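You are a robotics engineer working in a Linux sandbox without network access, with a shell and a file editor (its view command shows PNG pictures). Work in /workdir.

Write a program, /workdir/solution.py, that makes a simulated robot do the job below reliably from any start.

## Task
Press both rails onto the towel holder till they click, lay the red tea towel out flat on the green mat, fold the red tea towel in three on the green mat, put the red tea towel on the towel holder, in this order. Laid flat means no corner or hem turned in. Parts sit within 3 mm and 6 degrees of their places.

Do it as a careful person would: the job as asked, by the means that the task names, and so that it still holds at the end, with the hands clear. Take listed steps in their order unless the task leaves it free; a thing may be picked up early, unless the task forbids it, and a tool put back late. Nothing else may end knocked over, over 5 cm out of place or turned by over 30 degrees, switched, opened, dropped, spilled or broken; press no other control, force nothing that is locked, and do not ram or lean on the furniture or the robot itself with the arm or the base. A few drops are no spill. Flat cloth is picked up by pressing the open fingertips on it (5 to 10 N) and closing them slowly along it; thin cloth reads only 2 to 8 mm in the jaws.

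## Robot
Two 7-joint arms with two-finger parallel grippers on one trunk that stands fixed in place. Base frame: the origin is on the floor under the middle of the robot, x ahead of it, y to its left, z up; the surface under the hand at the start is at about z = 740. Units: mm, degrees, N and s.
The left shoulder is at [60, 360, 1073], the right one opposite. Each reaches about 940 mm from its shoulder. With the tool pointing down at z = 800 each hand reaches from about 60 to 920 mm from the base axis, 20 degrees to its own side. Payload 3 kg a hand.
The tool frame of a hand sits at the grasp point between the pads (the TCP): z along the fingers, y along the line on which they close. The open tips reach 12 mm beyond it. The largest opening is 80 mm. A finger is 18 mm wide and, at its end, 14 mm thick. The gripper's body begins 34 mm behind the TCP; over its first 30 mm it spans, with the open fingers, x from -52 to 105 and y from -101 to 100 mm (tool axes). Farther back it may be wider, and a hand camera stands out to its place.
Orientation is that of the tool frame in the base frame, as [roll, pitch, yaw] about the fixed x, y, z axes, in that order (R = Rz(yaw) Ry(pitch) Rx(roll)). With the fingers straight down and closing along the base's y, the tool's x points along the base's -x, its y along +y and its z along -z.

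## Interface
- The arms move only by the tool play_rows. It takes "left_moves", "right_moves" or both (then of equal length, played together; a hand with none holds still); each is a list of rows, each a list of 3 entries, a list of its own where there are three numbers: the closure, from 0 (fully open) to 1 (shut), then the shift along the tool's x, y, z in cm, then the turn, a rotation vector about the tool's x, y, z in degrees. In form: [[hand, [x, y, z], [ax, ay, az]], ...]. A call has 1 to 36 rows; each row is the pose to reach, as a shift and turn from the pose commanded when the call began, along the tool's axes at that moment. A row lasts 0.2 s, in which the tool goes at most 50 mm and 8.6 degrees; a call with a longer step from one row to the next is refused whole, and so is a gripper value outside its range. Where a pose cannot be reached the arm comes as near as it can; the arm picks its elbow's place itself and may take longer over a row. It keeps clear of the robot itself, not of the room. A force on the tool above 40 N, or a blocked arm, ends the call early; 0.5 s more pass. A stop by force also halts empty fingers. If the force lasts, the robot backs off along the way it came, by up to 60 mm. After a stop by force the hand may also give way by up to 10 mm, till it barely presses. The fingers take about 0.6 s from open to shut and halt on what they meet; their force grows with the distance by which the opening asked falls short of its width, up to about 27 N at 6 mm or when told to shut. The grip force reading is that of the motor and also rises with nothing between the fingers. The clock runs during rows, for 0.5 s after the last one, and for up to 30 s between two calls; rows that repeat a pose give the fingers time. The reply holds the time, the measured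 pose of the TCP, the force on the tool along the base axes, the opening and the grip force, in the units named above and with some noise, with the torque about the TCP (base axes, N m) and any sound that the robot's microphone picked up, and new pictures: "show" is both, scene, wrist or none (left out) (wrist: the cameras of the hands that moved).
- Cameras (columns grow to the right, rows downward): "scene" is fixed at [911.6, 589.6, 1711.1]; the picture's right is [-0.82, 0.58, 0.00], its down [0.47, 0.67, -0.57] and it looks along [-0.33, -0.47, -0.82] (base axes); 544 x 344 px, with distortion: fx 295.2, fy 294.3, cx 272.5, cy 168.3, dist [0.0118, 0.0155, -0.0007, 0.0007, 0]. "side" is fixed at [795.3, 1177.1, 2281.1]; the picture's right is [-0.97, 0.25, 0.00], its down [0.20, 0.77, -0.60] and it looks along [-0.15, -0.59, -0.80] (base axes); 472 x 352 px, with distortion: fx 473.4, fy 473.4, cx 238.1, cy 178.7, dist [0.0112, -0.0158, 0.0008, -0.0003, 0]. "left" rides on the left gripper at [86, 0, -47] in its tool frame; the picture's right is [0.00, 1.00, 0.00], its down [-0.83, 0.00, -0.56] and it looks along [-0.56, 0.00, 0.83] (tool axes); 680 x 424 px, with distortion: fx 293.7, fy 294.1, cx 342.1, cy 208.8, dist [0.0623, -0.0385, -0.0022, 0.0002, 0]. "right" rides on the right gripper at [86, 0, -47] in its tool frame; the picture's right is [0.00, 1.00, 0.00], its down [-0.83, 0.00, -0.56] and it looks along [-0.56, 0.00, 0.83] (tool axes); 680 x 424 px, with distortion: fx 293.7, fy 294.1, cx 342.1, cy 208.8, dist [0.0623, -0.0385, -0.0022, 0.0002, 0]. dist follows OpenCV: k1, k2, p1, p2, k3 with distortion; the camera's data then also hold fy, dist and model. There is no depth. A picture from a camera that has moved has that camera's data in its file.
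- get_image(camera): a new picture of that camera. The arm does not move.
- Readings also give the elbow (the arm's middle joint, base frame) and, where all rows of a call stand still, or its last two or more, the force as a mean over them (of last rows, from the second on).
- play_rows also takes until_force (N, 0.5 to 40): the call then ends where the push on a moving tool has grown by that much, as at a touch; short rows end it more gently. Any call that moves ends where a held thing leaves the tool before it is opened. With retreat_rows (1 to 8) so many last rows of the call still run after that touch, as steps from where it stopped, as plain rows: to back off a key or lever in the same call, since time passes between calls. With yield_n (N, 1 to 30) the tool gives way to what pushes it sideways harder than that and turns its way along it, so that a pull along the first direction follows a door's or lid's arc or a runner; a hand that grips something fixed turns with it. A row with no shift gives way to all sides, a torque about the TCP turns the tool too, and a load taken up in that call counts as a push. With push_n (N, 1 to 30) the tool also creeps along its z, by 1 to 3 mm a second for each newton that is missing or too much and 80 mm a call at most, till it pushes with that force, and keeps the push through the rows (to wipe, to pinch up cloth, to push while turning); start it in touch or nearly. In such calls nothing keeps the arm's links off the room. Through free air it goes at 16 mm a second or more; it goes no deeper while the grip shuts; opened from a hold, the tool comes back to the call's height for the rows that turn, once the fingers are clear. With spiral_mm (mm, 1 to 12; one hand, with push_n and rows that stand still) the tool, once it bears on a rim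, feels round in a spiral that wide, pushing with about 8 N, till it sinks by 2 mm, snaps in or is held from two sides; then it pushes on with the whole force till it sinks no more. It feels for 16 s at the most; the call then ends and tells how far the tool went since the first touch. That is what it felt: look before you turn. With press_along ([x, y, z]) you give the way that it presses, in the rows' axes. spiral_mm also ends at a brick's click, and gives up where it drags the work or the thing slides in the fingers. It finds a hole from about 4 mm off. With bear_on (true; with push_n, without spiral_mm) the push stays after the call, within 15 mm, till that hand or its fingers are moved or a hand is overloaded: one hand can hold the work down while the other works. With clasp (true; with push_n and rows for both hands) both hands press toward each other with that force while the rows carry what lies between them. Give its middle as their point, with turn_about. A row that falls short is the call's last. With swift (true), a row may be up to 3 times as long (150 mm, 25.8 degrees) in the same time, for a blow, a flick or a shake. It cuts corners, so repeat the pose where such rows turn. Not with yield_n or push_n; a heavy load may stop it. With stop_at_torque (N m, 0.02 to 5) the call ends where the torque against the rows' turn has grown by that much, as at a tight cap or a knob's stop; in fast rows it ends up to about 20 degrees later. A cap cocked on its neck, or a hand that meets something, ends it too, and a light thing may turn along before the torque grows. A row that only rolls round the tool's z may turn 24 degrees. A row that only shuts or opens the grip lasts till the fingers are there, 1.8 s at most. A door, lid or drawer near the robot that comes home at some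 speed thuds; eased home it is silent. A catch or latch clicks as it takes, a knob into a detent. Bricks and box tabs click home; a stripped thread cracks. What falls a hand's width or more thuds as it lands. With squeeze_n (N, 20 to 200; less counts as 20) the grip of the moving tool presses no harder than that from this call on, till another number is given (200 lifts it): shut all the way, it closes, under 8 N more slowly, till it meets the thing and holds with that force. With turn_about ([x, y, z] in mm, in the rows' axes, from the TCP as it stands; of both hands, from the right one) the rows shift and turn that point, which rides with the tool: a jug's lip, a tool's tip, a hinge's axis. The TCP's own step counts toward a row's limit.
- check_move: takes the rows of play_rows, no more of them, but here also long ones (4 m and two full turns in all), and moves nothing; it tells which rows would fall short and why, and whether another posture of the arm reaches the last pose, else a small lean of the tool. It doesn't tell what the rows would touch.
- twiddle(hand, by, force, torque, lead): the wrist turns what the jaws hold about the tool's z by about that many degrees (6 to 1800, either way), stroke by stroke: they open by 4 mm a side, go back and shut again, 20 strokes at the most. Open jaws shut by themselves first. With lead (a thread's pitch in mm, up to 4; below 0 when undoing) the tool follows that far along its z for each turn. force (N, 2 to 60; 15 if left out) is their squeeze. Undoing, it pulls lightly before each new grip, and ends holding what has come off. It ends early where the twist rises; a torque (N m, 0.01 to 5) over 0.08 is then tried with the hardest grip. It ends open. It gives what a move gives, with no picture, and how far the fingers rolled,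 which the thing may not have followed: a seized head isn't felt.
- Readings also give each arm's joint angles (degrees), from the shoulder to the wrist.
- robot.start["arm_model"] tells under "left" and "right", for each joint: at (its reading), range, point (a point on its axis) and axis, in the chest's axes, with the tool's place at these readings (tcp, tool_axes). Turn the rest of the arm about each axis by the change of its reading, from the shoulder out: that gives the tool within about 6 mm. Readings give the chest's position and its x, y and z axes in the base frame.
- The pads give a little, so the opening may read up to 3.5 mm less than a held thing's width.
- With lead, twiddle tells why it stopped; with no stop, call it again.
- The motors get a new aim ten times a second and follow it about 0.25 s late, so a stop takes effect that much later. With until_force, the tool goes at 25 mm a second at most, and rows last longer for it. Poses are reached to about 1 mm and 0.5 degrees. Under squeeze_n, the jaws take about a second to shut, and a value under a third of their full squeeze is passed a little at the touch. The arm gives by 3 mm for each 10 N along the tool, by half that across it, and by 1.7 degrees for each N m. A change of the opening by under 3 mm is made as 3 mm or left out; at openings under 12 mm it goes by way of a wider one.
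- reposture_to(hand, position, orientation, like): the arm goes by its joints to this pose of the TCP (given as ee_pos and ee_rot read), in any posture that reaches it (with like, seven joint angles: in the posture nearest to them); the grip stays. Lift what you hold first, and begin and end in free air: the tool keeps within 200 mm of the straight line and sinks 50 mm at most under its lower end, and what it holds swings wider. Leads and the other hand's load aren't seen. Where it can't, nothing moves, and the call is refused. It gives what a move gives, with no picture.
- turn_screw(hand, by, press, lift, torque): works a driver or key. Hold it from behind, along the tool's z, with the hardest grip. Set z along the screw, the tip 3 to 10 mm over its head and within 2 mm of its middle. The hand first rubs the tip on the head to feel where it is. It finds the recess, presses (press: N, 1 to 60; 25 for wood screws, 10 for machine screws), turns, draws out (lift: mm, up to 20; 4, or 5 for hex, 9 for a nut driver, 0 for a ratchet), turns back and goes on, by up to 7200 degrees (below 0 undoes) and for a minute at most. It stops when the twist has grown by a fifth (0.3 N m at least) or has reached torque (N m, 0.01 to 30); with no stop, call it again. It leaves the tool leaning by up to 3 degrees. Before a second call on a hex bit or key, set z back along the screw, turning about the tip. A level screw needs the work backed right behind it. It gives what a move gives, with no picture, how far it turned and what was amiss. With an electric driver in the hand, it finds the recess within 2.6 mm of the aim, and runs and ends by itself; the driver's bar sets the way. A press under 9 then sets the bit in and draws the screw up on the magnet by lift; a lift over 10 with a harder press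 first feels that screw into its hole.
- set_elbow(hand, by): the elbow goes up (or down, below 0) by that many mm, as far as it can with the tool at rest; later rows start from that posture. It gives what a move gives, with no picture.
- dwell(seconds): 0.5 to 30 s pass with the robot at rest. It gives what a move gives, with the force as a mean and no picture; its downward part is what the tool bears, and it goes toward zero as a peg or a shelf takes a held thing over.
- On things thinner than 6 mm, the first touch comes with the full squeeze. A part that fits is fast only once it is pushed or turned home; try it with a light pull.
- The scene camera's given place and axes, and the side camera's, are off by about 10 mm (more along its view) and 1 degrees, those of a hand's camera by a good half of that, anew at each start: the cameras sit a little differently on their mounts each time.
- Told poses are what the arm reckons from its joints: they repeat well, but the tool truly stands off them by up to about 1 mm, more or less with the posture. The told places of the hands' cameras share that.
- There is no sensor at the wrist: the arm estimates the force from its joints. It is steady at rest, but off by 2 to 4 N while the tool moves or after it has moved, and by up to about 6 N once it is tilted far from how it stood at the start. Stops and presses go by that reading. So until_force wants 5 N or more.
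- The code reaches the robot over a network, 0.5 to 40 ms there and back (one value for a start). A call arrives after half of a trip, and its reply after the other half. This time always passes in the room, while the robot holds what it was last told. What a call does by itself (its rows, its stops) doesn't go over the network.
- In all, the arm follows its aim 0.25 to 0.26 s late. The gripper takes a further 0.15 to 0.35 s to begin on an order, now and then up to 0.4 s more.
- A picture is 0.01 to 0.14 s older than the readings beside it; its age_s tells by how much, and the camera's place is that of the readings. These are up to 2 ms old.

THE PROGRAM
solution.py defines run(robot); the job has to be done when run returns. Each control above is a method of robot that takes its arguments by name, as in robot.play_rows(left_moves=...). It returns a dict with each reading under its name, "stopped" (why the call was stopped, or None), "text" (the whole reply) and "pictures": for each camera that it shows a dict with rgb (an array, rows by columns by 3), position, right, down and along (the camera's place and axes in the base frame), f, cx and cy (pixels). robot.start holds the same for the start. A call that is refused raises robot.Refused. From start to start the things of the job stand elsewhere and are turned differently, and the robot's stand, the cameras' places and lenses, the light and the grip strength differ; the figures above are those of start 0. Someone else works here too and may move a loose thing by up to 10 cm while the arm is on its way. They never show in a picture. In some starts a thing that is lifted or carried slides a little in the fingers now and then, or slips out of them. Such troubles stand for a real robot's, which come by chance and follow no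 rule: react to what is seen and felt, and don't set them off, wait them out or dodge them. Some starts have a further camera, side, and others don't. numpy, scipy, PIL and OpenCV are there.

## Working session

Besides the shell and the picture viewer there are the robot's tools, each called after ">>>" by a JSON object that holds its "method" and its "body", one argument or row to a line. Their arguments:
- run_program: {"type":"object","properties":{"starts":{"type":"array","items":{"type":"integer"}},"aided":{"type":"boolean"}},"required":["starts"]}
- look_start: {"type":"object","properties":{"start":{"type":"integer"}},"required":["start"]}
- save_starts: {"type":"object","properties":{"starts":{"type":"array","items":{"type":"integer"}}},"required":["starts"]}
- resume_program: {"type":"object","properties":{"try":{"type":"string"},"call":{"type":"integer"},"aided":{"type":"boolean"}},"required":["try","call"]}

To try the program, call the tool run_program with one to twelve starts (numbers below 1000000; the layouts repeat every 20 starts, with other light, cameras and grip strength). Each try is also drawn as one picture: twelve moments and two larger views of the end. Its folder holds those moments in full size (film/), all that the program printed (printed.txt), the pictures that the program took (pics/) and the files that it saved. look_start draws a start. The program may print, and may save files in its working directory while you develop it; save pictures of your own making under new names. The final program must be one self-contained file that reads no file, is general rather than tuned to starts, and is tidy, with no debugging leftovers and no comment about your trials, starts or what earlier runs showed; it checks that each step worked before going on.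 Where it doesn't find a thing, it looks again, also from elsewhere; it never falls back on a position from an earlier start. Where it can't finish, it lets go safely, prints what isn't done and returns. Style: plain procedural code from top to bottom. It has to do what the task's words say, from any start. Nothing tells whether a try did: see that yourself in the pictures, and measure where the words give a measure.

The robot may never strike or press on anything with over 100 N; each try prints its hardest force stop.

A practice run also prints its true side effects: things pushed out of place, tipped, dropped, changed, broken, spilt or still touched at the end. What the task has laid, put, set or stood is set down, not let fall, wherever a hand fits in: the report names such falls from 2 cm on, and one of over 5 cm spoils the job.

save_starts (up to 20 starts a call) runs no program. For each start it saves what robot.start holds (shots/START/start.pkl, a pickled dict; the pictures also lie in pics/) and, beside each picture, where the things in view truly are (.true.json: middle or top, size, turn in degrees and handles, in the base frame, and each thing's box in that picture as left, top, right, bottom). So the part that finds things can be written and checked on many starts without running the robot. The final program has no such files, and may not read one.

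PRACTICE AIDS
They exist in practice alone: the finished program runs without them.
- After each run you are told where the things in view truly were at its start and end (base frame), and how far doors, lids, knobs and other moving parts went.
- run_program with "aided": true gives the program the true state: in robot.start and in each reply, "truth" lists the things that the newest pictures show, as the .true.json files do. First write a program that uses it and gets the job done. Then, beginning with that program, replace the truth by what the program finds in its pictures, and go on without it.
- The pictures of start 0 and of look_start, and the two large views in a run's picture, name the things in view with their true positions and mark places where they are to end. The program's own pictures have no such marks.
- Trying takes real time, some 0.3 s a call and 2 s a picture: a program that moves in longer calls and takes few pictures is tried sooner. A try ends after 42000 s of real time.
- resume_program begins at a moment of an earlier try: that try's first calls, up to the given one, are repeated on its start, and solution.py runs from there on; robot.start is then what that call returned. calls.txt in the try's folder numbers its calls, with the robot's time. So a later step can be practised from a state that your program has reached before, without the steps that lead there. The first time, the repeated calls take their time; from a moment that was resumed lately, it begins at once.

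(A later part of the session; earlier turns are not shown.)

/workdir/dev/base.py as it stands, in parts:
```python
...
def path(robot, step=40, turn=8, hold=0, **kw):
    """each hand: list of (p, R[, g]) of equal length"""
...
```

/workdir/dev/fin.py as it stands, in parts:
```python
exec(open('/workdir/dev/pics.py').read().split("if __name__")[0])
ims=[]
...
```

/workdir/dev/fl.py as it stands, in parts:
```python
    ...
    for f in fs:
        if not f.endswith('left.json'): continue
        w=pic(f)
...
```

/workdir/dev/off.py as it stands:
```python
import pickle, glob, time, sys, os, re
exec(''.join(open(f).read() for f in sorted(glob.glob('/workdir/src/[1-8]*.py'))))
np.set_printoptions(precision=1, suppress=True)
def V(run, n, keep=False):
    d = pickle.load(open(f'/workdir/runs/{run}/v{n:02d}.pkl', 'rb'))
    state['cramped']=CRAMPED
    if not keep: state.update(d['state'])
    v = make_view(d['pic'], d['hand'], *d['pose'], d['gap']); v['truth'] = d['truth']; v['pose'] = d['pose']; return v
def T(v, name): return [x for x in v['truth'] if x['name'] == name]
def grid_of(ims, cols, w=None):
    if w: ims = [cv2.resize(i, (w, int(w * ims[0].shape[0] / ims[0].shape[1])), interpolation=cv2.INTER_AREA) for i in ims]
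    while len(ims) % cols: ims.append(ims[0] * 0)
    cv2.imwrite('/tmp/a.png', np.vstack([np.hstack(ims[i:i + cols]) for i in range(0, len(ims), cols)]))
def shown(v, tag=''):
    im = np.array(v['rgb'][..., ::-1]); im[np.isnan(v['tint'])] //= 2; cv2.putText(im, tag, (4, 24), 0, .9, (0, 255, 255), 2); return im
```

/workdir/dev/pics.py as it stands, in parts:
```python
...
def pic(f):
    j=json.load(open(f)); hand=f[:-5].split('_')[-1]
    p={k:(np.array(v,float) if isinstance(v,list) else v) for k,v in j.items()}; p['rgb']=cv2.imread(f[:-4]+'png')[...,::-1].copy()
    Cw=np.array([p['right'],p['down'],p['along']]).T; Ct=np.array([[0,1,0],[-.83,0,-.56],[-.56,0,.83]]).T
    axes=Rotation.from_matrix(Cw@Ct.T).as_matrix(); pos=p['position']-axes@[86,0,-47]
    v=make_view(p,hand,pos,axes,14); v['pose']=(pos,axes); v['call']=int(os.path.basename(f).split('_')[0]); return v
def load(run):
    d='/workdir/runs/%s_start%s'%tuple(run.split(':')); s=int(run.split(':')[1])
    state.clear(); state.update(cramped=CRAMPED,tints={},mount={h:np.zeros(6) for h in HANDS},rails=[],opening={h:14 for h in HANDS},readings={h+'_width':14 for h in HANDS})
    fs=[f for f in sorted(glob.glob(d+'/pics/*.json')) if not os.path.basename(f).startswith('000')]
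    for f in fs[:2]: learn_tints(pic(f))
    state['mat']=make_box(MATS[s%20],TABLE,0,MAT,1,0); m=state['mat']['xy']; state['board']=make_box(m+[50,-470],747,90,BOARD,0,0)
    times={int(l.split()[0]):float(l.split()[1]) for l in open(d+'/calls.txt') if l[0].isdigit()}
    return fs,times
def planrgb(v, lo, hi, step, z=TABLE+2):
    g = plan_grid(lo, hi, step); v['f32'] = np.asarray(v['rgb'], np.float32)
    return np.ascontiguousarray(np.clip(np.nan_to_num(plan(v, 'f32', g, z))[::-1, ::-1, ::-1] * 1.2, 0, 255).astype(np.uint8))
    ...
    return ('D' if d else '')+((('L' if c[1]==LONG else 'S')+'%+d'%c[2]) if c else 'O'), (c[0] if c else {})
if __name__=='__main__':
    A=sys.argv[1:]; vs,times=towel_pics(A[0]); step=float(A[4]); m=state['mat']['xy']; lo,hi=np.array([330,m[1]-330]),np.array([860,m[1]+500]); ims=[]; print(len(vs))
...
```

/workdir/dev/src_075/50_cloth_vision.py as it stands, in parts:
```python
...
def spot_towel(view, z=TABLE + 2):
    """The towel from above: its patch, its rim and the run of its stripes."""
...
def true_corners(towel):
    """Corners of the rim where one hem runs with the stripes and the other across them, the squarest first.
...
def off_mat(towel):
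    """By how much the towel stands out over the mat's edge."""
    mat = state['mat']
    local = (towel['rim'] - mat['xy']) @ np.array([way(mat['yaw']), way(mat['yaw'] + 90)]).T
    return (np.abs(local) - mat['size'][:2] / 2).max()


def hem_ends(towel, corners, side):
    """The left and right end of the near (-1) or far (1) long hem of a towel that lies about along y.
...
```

View /tmp/a.png

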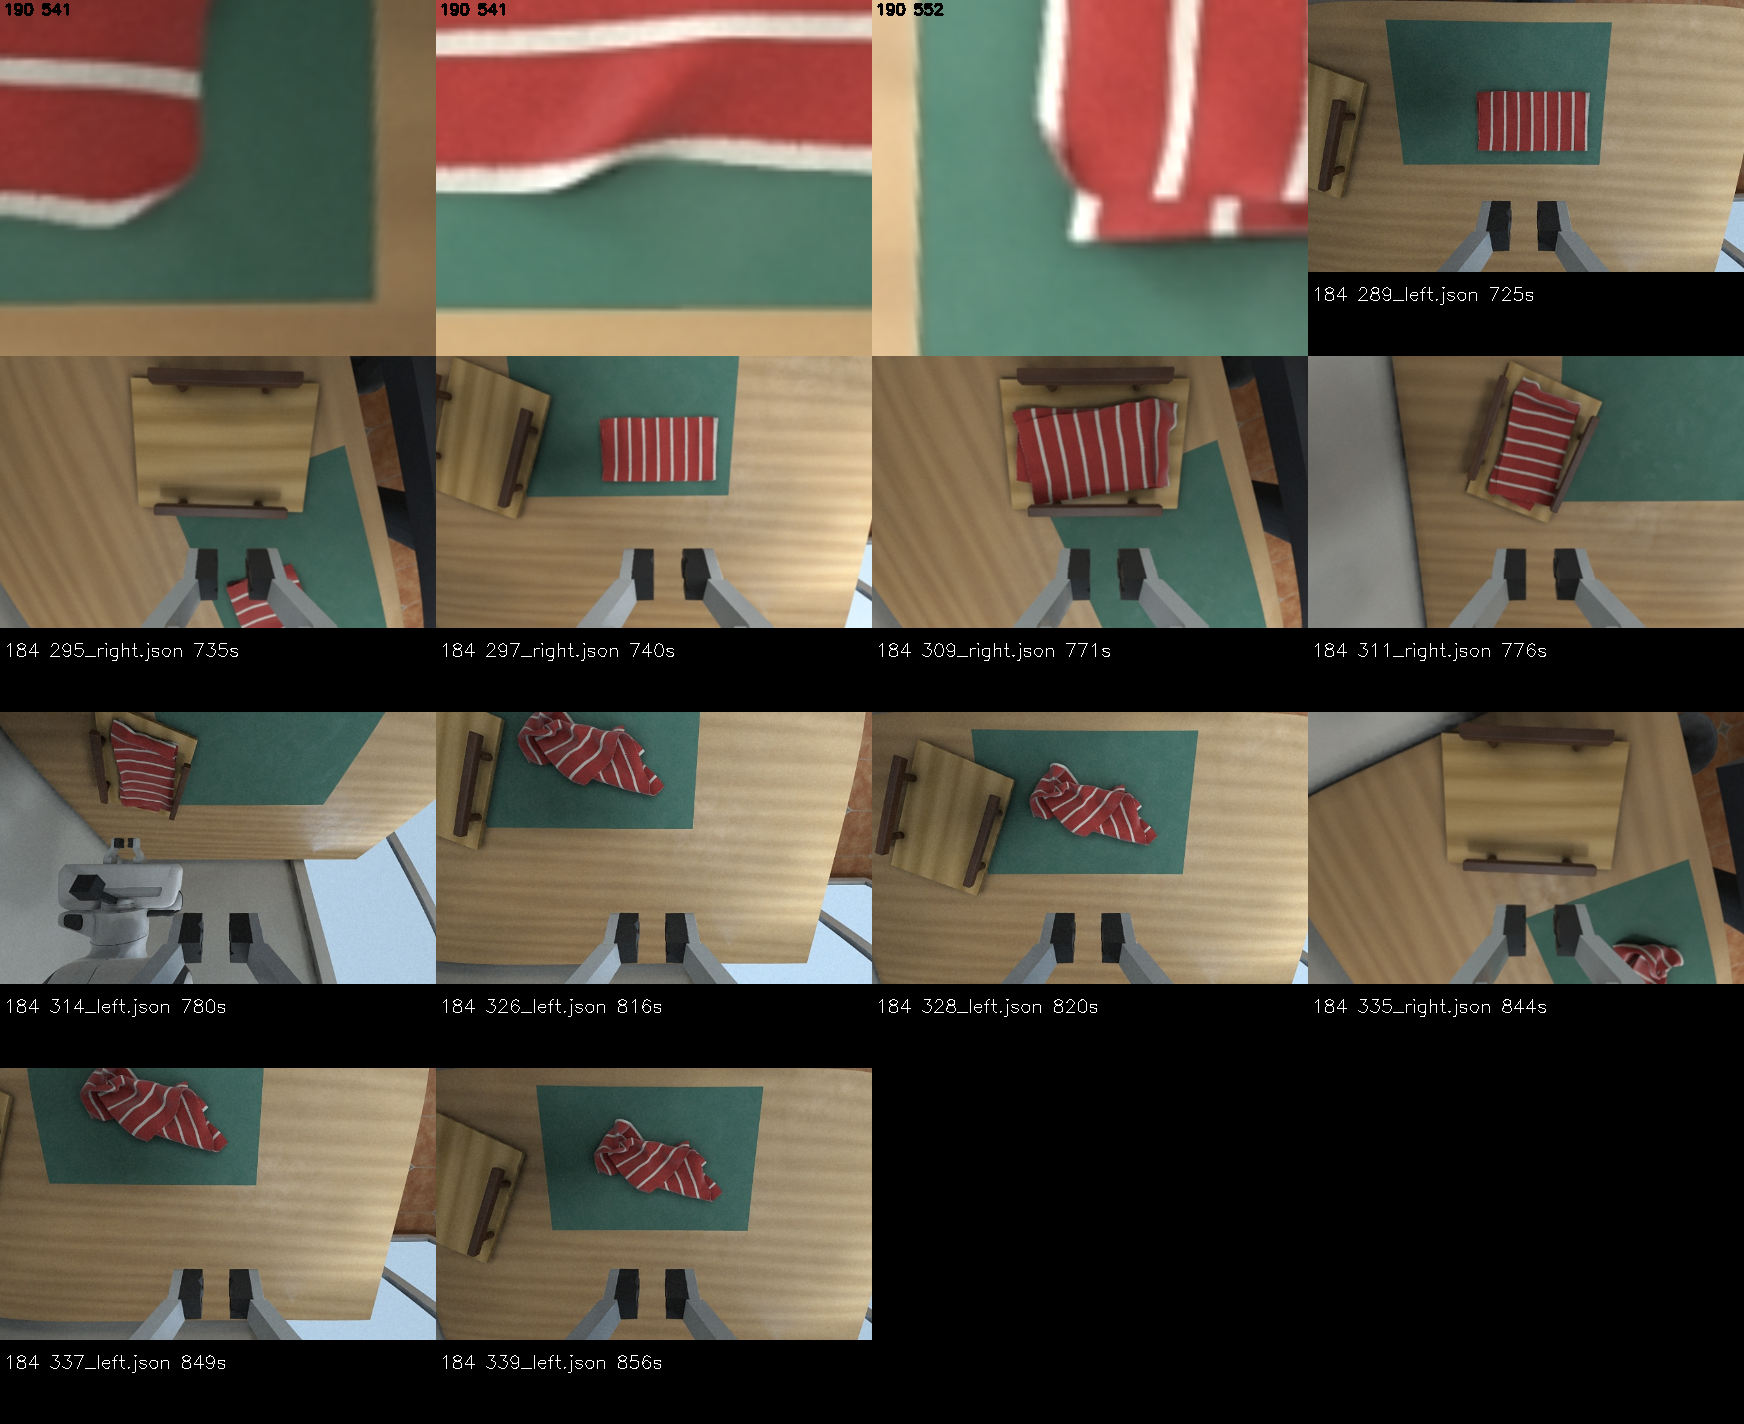

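```bash
cd /workdir; cat > /tmp/k.py <<'EOF'
exec(open('/workdir/dev/pics.py').read().split("if __name__")[0])
import pickle
def lack(t,e):
    near=t['rim'][np.linalg.norm(t['rim']-e['xy'],axis=1)<55]
    sq=sum(a*(near@a).max() for a in (-e['along'],-e['inward']))
    return np.linalg.norm(near-sq,axis=1).min()
def lack2(t,e):
    rim=t['rim']; k=np.argmin(np.linalg.norm(rim-e['xy'],axis=1))
    around=np.roll(rim,26-k,0)[:53]
    parts=(around[:17],around[36:]); mids=[p.mean(0) for p in parts]
    sides=[np.linalg.eigh(np.cov(p.T))[1][:,1] for p in parts]
    xy=mids[0]+sides[0]*np.linalg.solve(np.c_[sides[0],-sides[1]],mids[1]-mids[0])[0]
    return np.linalg.norm(around-xy,axis=1).min()
ims=[]; out=[]
for run in sys.argv[1:]:
    fs,times=load(run)
    ls=[f for f in fs if f.endswith('left.json')]
    ws=[pic(f) for f in ls[-4:]]
    ws=[w for w in ws if w['position'][2]>1050]
    for w in ws[::-1]:
        t=spot_towel(w)
        if t and t['opened']>0.85:
            cs=true_corners(t); ends=hem_ends(t,cs,-1)+hem_ends(t,cs,1)
            print(run,w['call'],[(int(e['misfit']),round(lack(t,e),1),round(lack2(t,e),1)) for e in ends],flush=True)
            for e in ends:
                im=planrgb(w,e['xy']-40,e['xy']+40,0.5)[:158,:158].copy(); cv2.putText(im,'%s %d %.0f %.0f'%(run[4:],e['misfit'],lack(t,e),lack2(t,e)),(3,14),0,.5,(0,0,0),2); out.append((lack2(t,e),im))
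            break
out.sort(key=lambda o:-o[0]); grid_of([o[1] for o in out[:60]],12)
EOF
python3 /tmp/k.py $(for s in 183 184 185 186 187 188 190 191 192 193 194 195; do echo 075:$s; done) $(for s in 172 174 177 179 180 181 182 189; do echo 071:$s; done) $(for s in $(seq 160 171); do echo 059:$s; done) 2>&1 | sed 's/np.float64//g'; cp /tmp/a.png /tmp/k.png; python3 dev/pics.py 075:190 0 140 8 3.4
```

```text
075:183 350 [(5, (5.9), (5.3)), (1, (3.4), (2.6)), (1, (2.5), (1.2)), (3, (9.2), (6.3))]
075:184 579 [(2, (2.1), (2.1)), (8, (3.2), (3.7)), (2, (4.1), (3.4)), (2, (5.4), (3.7))]
075:185 137 [(3, (2.7), (3.3)), (11, (8.2), (0.7)), (2, (3.6), (2.7)), (6, (7.4), (3.6))]
075:186 149 [(8, (6.8), (0.8)), (5, (4.1), (1.4)), (2, (8.6), (4.3)), (22, (17.7), (0.6))]
075:187 187 [(5, (6.4), (3.3)), (3, (3.5), (0.6)), (4, (9.2), (6.6)), (3, (4.5), (1.5))]
075:188 150 [(11, (5.8), (5.9)), (6, (8.3), (5.7)), (15, (11.0), (2.9)), (5, (5.4), (3.3))]
075:190 541 [(4, (2.4), (4.8)), (30, (12.5), (11.8)), (8, (5.8), (5.6)), (7, (7.8), (2.3))]
075:191 417 [(1, (5.0), (3.5)), (2, (5.5), (1.7)), (10, (4.2), (3.6)), (4, (5.2), (2.9))]
075:192 192 [(3, (6.4), (5.5)), (5, (5.0), (0.9)), (0, (5.2), (1.6)), (3, (8.6), (5.7))]
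075:193 165 [(8, (4.5), (2.3)), (5, (5.0), (3.0)), (2, (5.0), (0.9)), (0, (1.1), (1.2))]
075:194 135 [(6, (4.7), (4.3)), (5, (3.7), (1.7)), (2, (4.7), (1.8)), (15, (12.7), (3.4))]
075:195 248 [(8, (5.2), (1.8)), (5, (6.0), (2.2)), (6, (8.1), (1.6)), (3, (3.4), (2.2))]
071:172 314 [(3, (6.7), (2.6)), (4, (1.4), (2.6)), (7, (2.2), (1.7)), (3, (4.4), (0.9))]
071:174 172 [(8, (4.5), (1.0)), (3, (3.5), (2.5)), (1, (3.3), (1.5)), (2, (3.7), (1.8))]
071:177 161 [(1, (1.2), (1.2)), (5, (5.2), (1.1)), (4, (2.2), (2.3)), (3, (3.2), (1.8))]
071:179 163 [(8, (3.2), (4.8)), (10, (5.5), (9.7)), (13, (11.5), (0.1)), (2, (4.2), (4.1))]
071:180 158 [(3, (4.0), (0.6)), (0, (1.9), (1.7)), (3, (7.2), (4.9)), (6, (7.6), (1.3))]
071:181 109 [(7, (4.7), (1.8)), (8, (5.6), (1.8)), (1, (3.9), (0.9)), (0, (9.9), (5.0))]
071:182 279 [(1, (3.4), (2.2)), (7, (5.9), (0.7)), (24, (19.3), (4.7)), (8, (10.5), (0.5))]
071:189 158 [(4, (3.8), (1.8)), (6, (6.1), (3.1)), (5, (5.9), (4.1)), (9, (9.3), (8.1))]
059:160 187 [(3, (5.3), (3.1)), (8, (3.3), (0.8)), (2, (3.0), (3.4)), (9, (6.6), (3.1))]
059:161 228 [(4, (4.4), (1.7)), (0, (1.8), (0.7)), (9, (9.3), (1.3)), (11, (8.8), (2.8))]
059:162 146 [(1, (5.5), (1.2)), (9, (1.5), (3.9)), (1, (5.2), (2.6)), (2, (4.0), (2.0))]
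059:163 183 [(3, (3.3), (1.2)), (4, (3.4), (2.0)), (4, (2.3), (0.6)), (3, (3.4), (0.9))]
059:164 184 [(0, (2.2), (2.0)), (3, (2.6), (3.0)), (5, (4.7), (0.8)), (10, (6.1), (7.3))]
059:165 167 [(5, (4.9), (0.9)), (2, (3.3), (3.0)), (3, (5.3), (5.7)), (1, (3.8), (4.3))]
059:166 133 [(2, (3.5), (3.0)), (5, (5.2), (4.6)), (1, (6.3), (3.8)), (1, (7.9), (2.9))]
059:167 126 [(3, (3.1), (0.8)), (6, (7.6), (1.6)), (4, (4.6), (1.2)), (8, (10.9), (3.1))]
059:168 618 [(2, (2.9), (2.9)), (11, (9.6), (1.1)), (6, (5.9), (3.6)), (20, (13.5), (2.1))]
059:169 600 [(4, (4.3), (1.4)), (3, (2.6), (1.1)), (5, (8.6), (0.9)), (2, (4.2), (1.5))]
059:170 246 [(5, (4.3), (0.9)), (1, (1.7), (0.9)), (8, (7.1), (2.1)), (2, (3.5), (3.5))]
059:171 889 [(2, (5.8), (6.7)), (3, (8.0), (0.7)), (2, (4.8), (1.6)), (5, (2.8), (1.1))]
48
```

View /tmp/k.png

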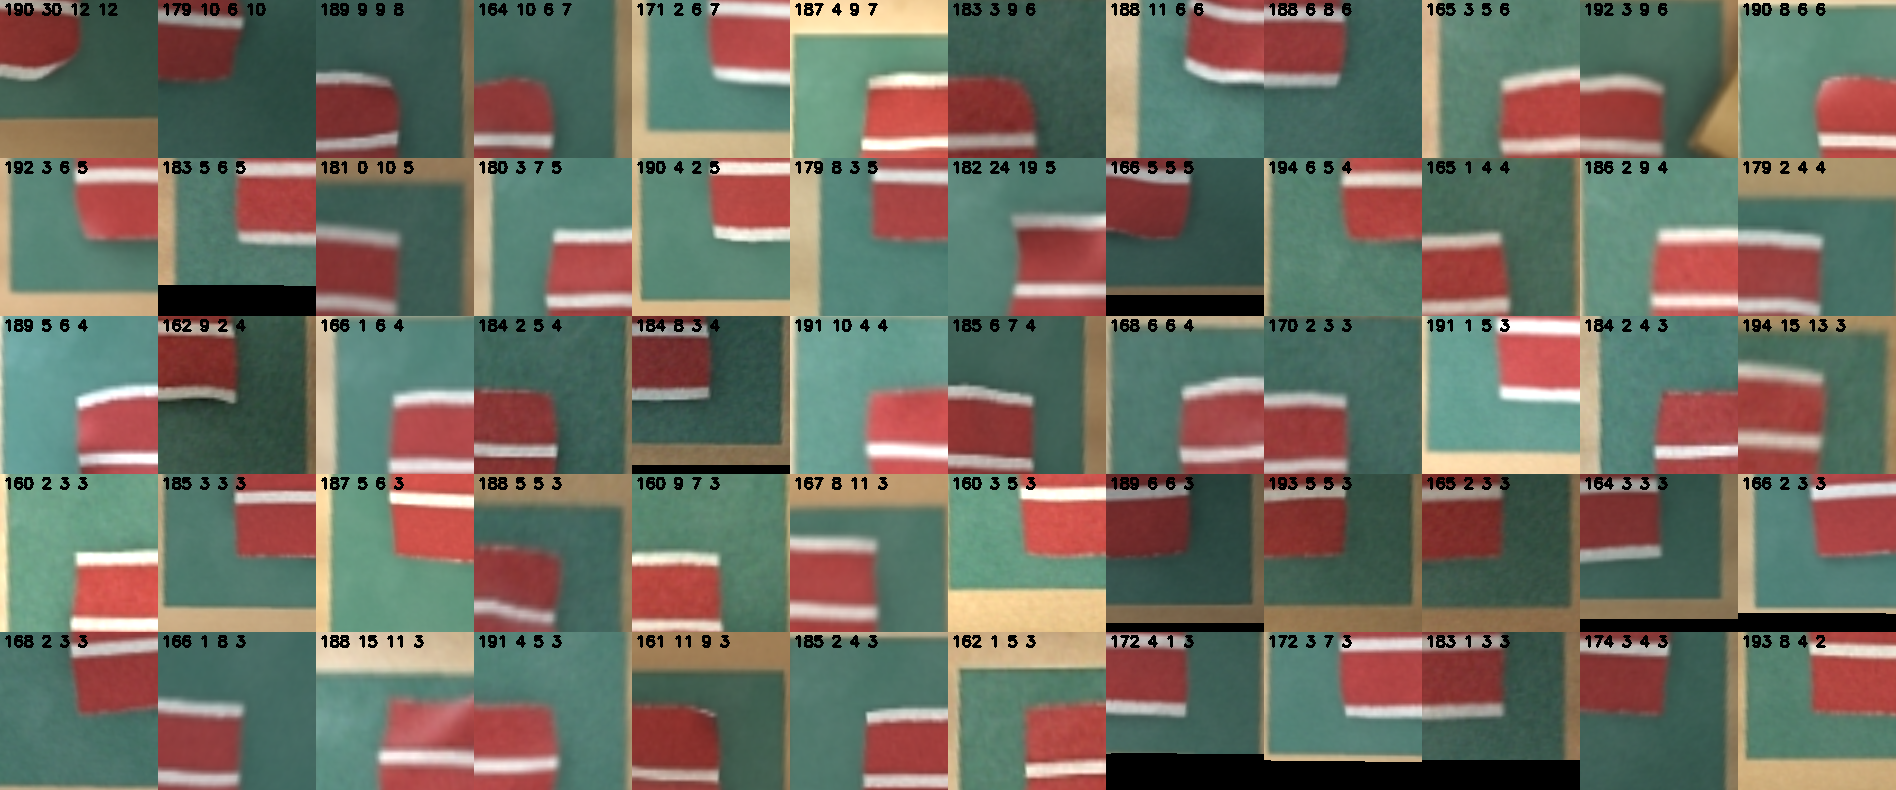

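View /tmp/a.png

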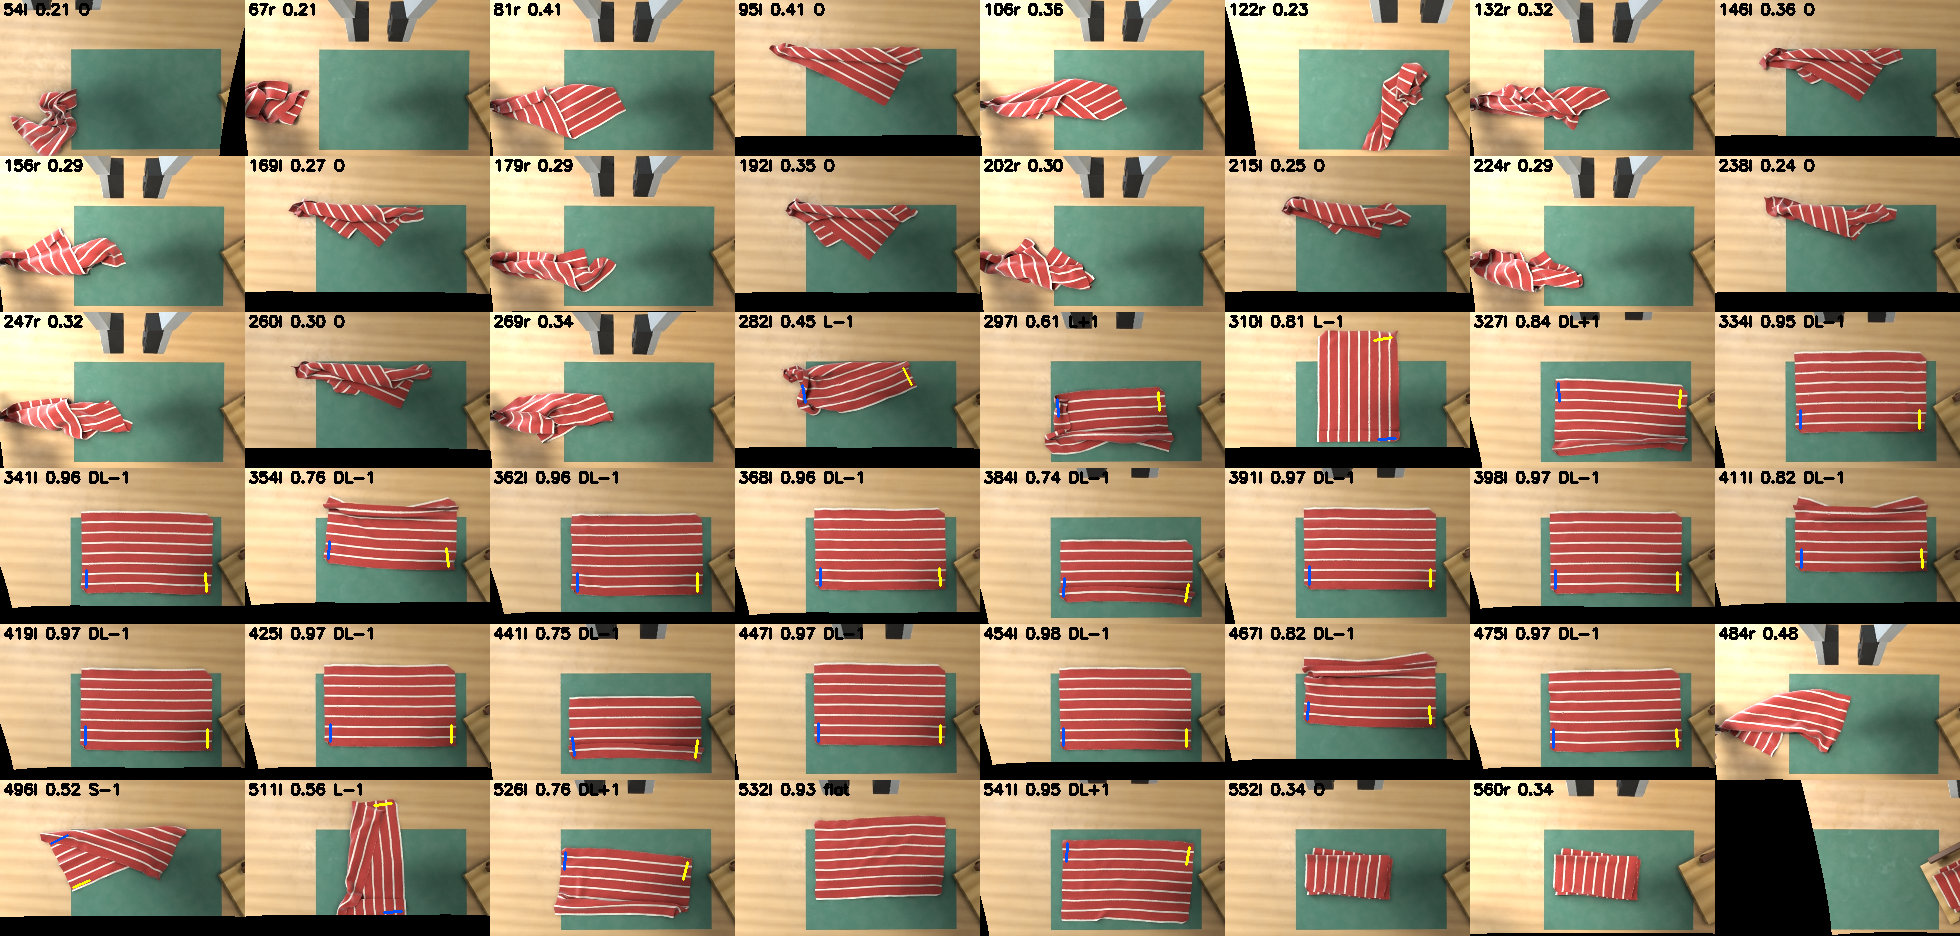

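```bash
cd /workdir; cat > /tmp/h.py <<'EOF'
exec(open('/workdir/dev/pics.py').read().split("if __name__")[0])
ims=[]
fs,times=load('075:190')
for f in fs:
    c=int(os.path.basename(f).split('_')[0])
    if c>=520 and c<=541 or c in (334,475):
        w=pic(f); u=spot_towel(w); m=u['xy']; cs=true_corners(u); ends=hem_ends(u,cs,-1)+hem_ends(u,cs,1)
        print(c,times.get(c),[(e['xy'].round().tolist(),round(e['misfit'])) for e in ends], round(off_mat(u)))
        im=planrgb(w,m-[175,255],m+[175,255],0.8)[:436,:636].copy(); cv2.putText(im,'190 %d'%c,(3,14),0,.5,(0,0,0),2); ims.append(im)
grid_of(ims,3)
EOF
python3 /tmp/h.py; sed -n 465,492p runs/075_start190/calls.txt; cat dev/redraw.py; cat build.sh; cat dev/persist.py | head -30
```

```text
334 815.5 [([447.0, 171.0], 30), ([454.0, -263.0], 8), ([720.0, 176.0], 3), ([724.0, -270.0], 30)] 36
475 1156.4 [([427.0, 174.0], 2), ([433.0, -271.0], 4), ([695.0, 176.0], 5), ([708.0, -267.0], 30)] 17
523 None [([401.0, 228.0], 20), ([394.0, -227.0], 30), ([625.0, 199.0], 7), ([587.0, -241.0], 10)] 26
526 None [([401.0, 230.0], 13), ([413.0, -223.0], 60), ([628.0, 201.0], 6), ([588.0, -239.0], 10)] 27
532 None [([451.0, 173.0], 6), ([468.0, -253.0], 9), ([721.0, 176.0], 9), ([729.0, -269.0], 4)] 46
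539 None [([400.0, 169.0], 20), ([397.0, -267.0], 20), ([653.0, 166.0], 8), ([640.0, -281.0], 6)] -30
541 None [([380.0, 170.0], 4), ([370.0, -264.0], 30), ([654.0, 167.0], 9), ([640.0, -280.0], 8)] -21
465 1138.7 s play_rows
466 1142.0 s play_rows
467 1142.0 s get_image
468 1143.2 s play_rows
469 1143.2 s get_image
470 1145.8 s play_rows
471 1147.3 s play_rows
472 1151.5 s play_rows
473 1153.2 s play_rows
474 1156.4 s play_rows
475 1156.4 s get_image
476 1159.1 s play_rows
477 1160.6 s play_rows
478 1162.2 s play_rows
479 1167.0 s play_rows
480 1168.8 s play_rows
481 1172.1 s play_rows
482 1172.1 s get_image
483 1173.3 s play_rows
484 1173.3 s get_image
485 1180.0 s play_rows
486 1181.5 s play_rows
487 1194.8 s play_rows
488 1195.7 s play_rows
489 1199.4 s play_rows
490 1200.7 s play_rows
491 1206.3 s play_rows
492 1210.0 s play_rows
# redraw.py BODYFILE : dev build that resumes with the towel lying on the table
import sys, subprocess
src = '''
LIMIT = 900
def run(robot):
    state.update(readings=robot.start, opening={'left': 14, 'right': 14}, clicks=0, clicked=set(), popped=False, cramped=CRAMPED, rails=[], tints={}, mount={h: np.zeros(6) for h in HANDS})
    T = {t['name']: t for t in robot.get_image(camera='scene')['truth']}
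    state['mat'] = make_box(T['green mat']['top'][:2], TABLE, 0, MAT, 1, 0); middle = state['mat']['xy']
    H = T['towel holder']; B = state['board'] = make_box((H.get('top') or H['centre'])[:2], 747, H['yaw'] + 90, BOARD, 0, 0)
    state['rails'] = [dict(xy=B['xy'] + s * 100 * way(B['yaw'] + 90), yaw=B['yaw']) for s in (1, -1)]
    v = photo(robot, 'left'); learn_tints(v); state['tints']['right'] = state['tints']['left']; towel = spot_towel(v)
    def see(tag, xy):
        v = look(robot, 'left', xy, 0, 470); t = spot_towel(v); _D['p'] = _D.get('p', 0) + 1
        tag += ' open %.2f flat %s off %d' % (t['opened'], lies_flat(t, 0), off_mat(t)); _log('SNAP', tag)
        im = np.asarray(v['rgb']).astype(np.uint8)[..., ::-1].copy(); cv2.putText(im, tag, (4, 22), 0, .6, (0, 0, 0), 2); cv2.imwrite('p%02d.png' % _D['p'], im)
        return t
''' + ''.join('    ' + l for l in open(sys.argv[1]))
open('/tmp/resume_run.py', 'w').write(src)
subprocess.run(['/workdir/build.sh', 'dev', '/tmp/resume_run.py'])
#!/bin/bash
# build.sh [dev [run-file]]
cd /workdir
if [ "$1" = dev ]; then
  { cat src/[1-8]*.py; cat ${2:-src/90_run.py}; echo "TRACE = 'survey look_at_holder take_bar mount_rail stand_up draw_from_wall slide_holder pull_plan look_at_towel hem_to_draw draw_hem move_holder choose_hem pinch grip_tip grip_corner take_other_end hang_and_trail hang hang_and_lay open_out lay_flat fold_towel lies_flat lies_folded scoop lay_end carry_stack stow_towel on_holder do_job'.split()"; cat dev/hooks.py; } > solution.py
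else cat src/[1-9]*.py > solution.py; fi
python3 -m py_compile solution.py && wc -l solution.py
exec(open('/workdir/dev/off.py').read())
def inside(run,n):
    v=V(run,n); state.setdefault('rails',[]); t=spot_towel(v); tr=T(v,'red tea towel')[0]; c=np.array(tr['own_corners'])[:,:2]
    poly=t['rim'].astype(np.float32)
    d=[]
    for k in range(4):
        # how far the rim reaches beyond the corner, across the long hem
        other=c[k^1]; out=unit(c[k]-other); along=unit(c[3-k]-c[k])
        near=t['rim'][(np.abs((t['rim']-c[k])@along-15)<18)&(np.linalg.norm(t['rim']-c[k],axis=1)<80)]
        d.append(((near-c[k])@out).max() if len(near) else 99)
    return c,np.array(d),tr['lies_open']
for f in sorted(sum([glob.glob('/workdir/runs/%s_*/log.txt'%b) for b in sys.argv[1].split(',')],[])):
    run=f.split('/')[-2]; last=None; cur=None; out=[]
    for l in open(f).read().splitlines():
        m=re.search(r'photo v(\d+) \w+ call \d+ ([\d.]+)',l)
        if m: ph=(int(m.group(1)),float(m.group(2)))
        if '< look_at_towel' in l:
            if cur and cur[0][1]>0.72 and ph[1]>0.6:
                try:
                    c,d,o=inside(run,cur[0][0]); c2,d2,o2=inside(run,ph[0])
                    free=np.argsort(c[:,0]*cur[1])[:2]; held=np.argsort(c[:,0]*cur[1])[2:]
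                    print(run,'%d>%d'%(cur[0][0],ph[0]),'+' if cur[1]>0 else '<',o,o2,'free',*['%d:%d>%d'%(k,d[k],d2[k]) for k in free],'held',*['%d:%d>%d'%(k,d[k],d2[k]) for k in held])
                except Exception as e: print(run,cur,e)
            last=ph; cur=None
        if '> lay_flat' in l: cur=(last,1 if '(1' in l else -1)
```

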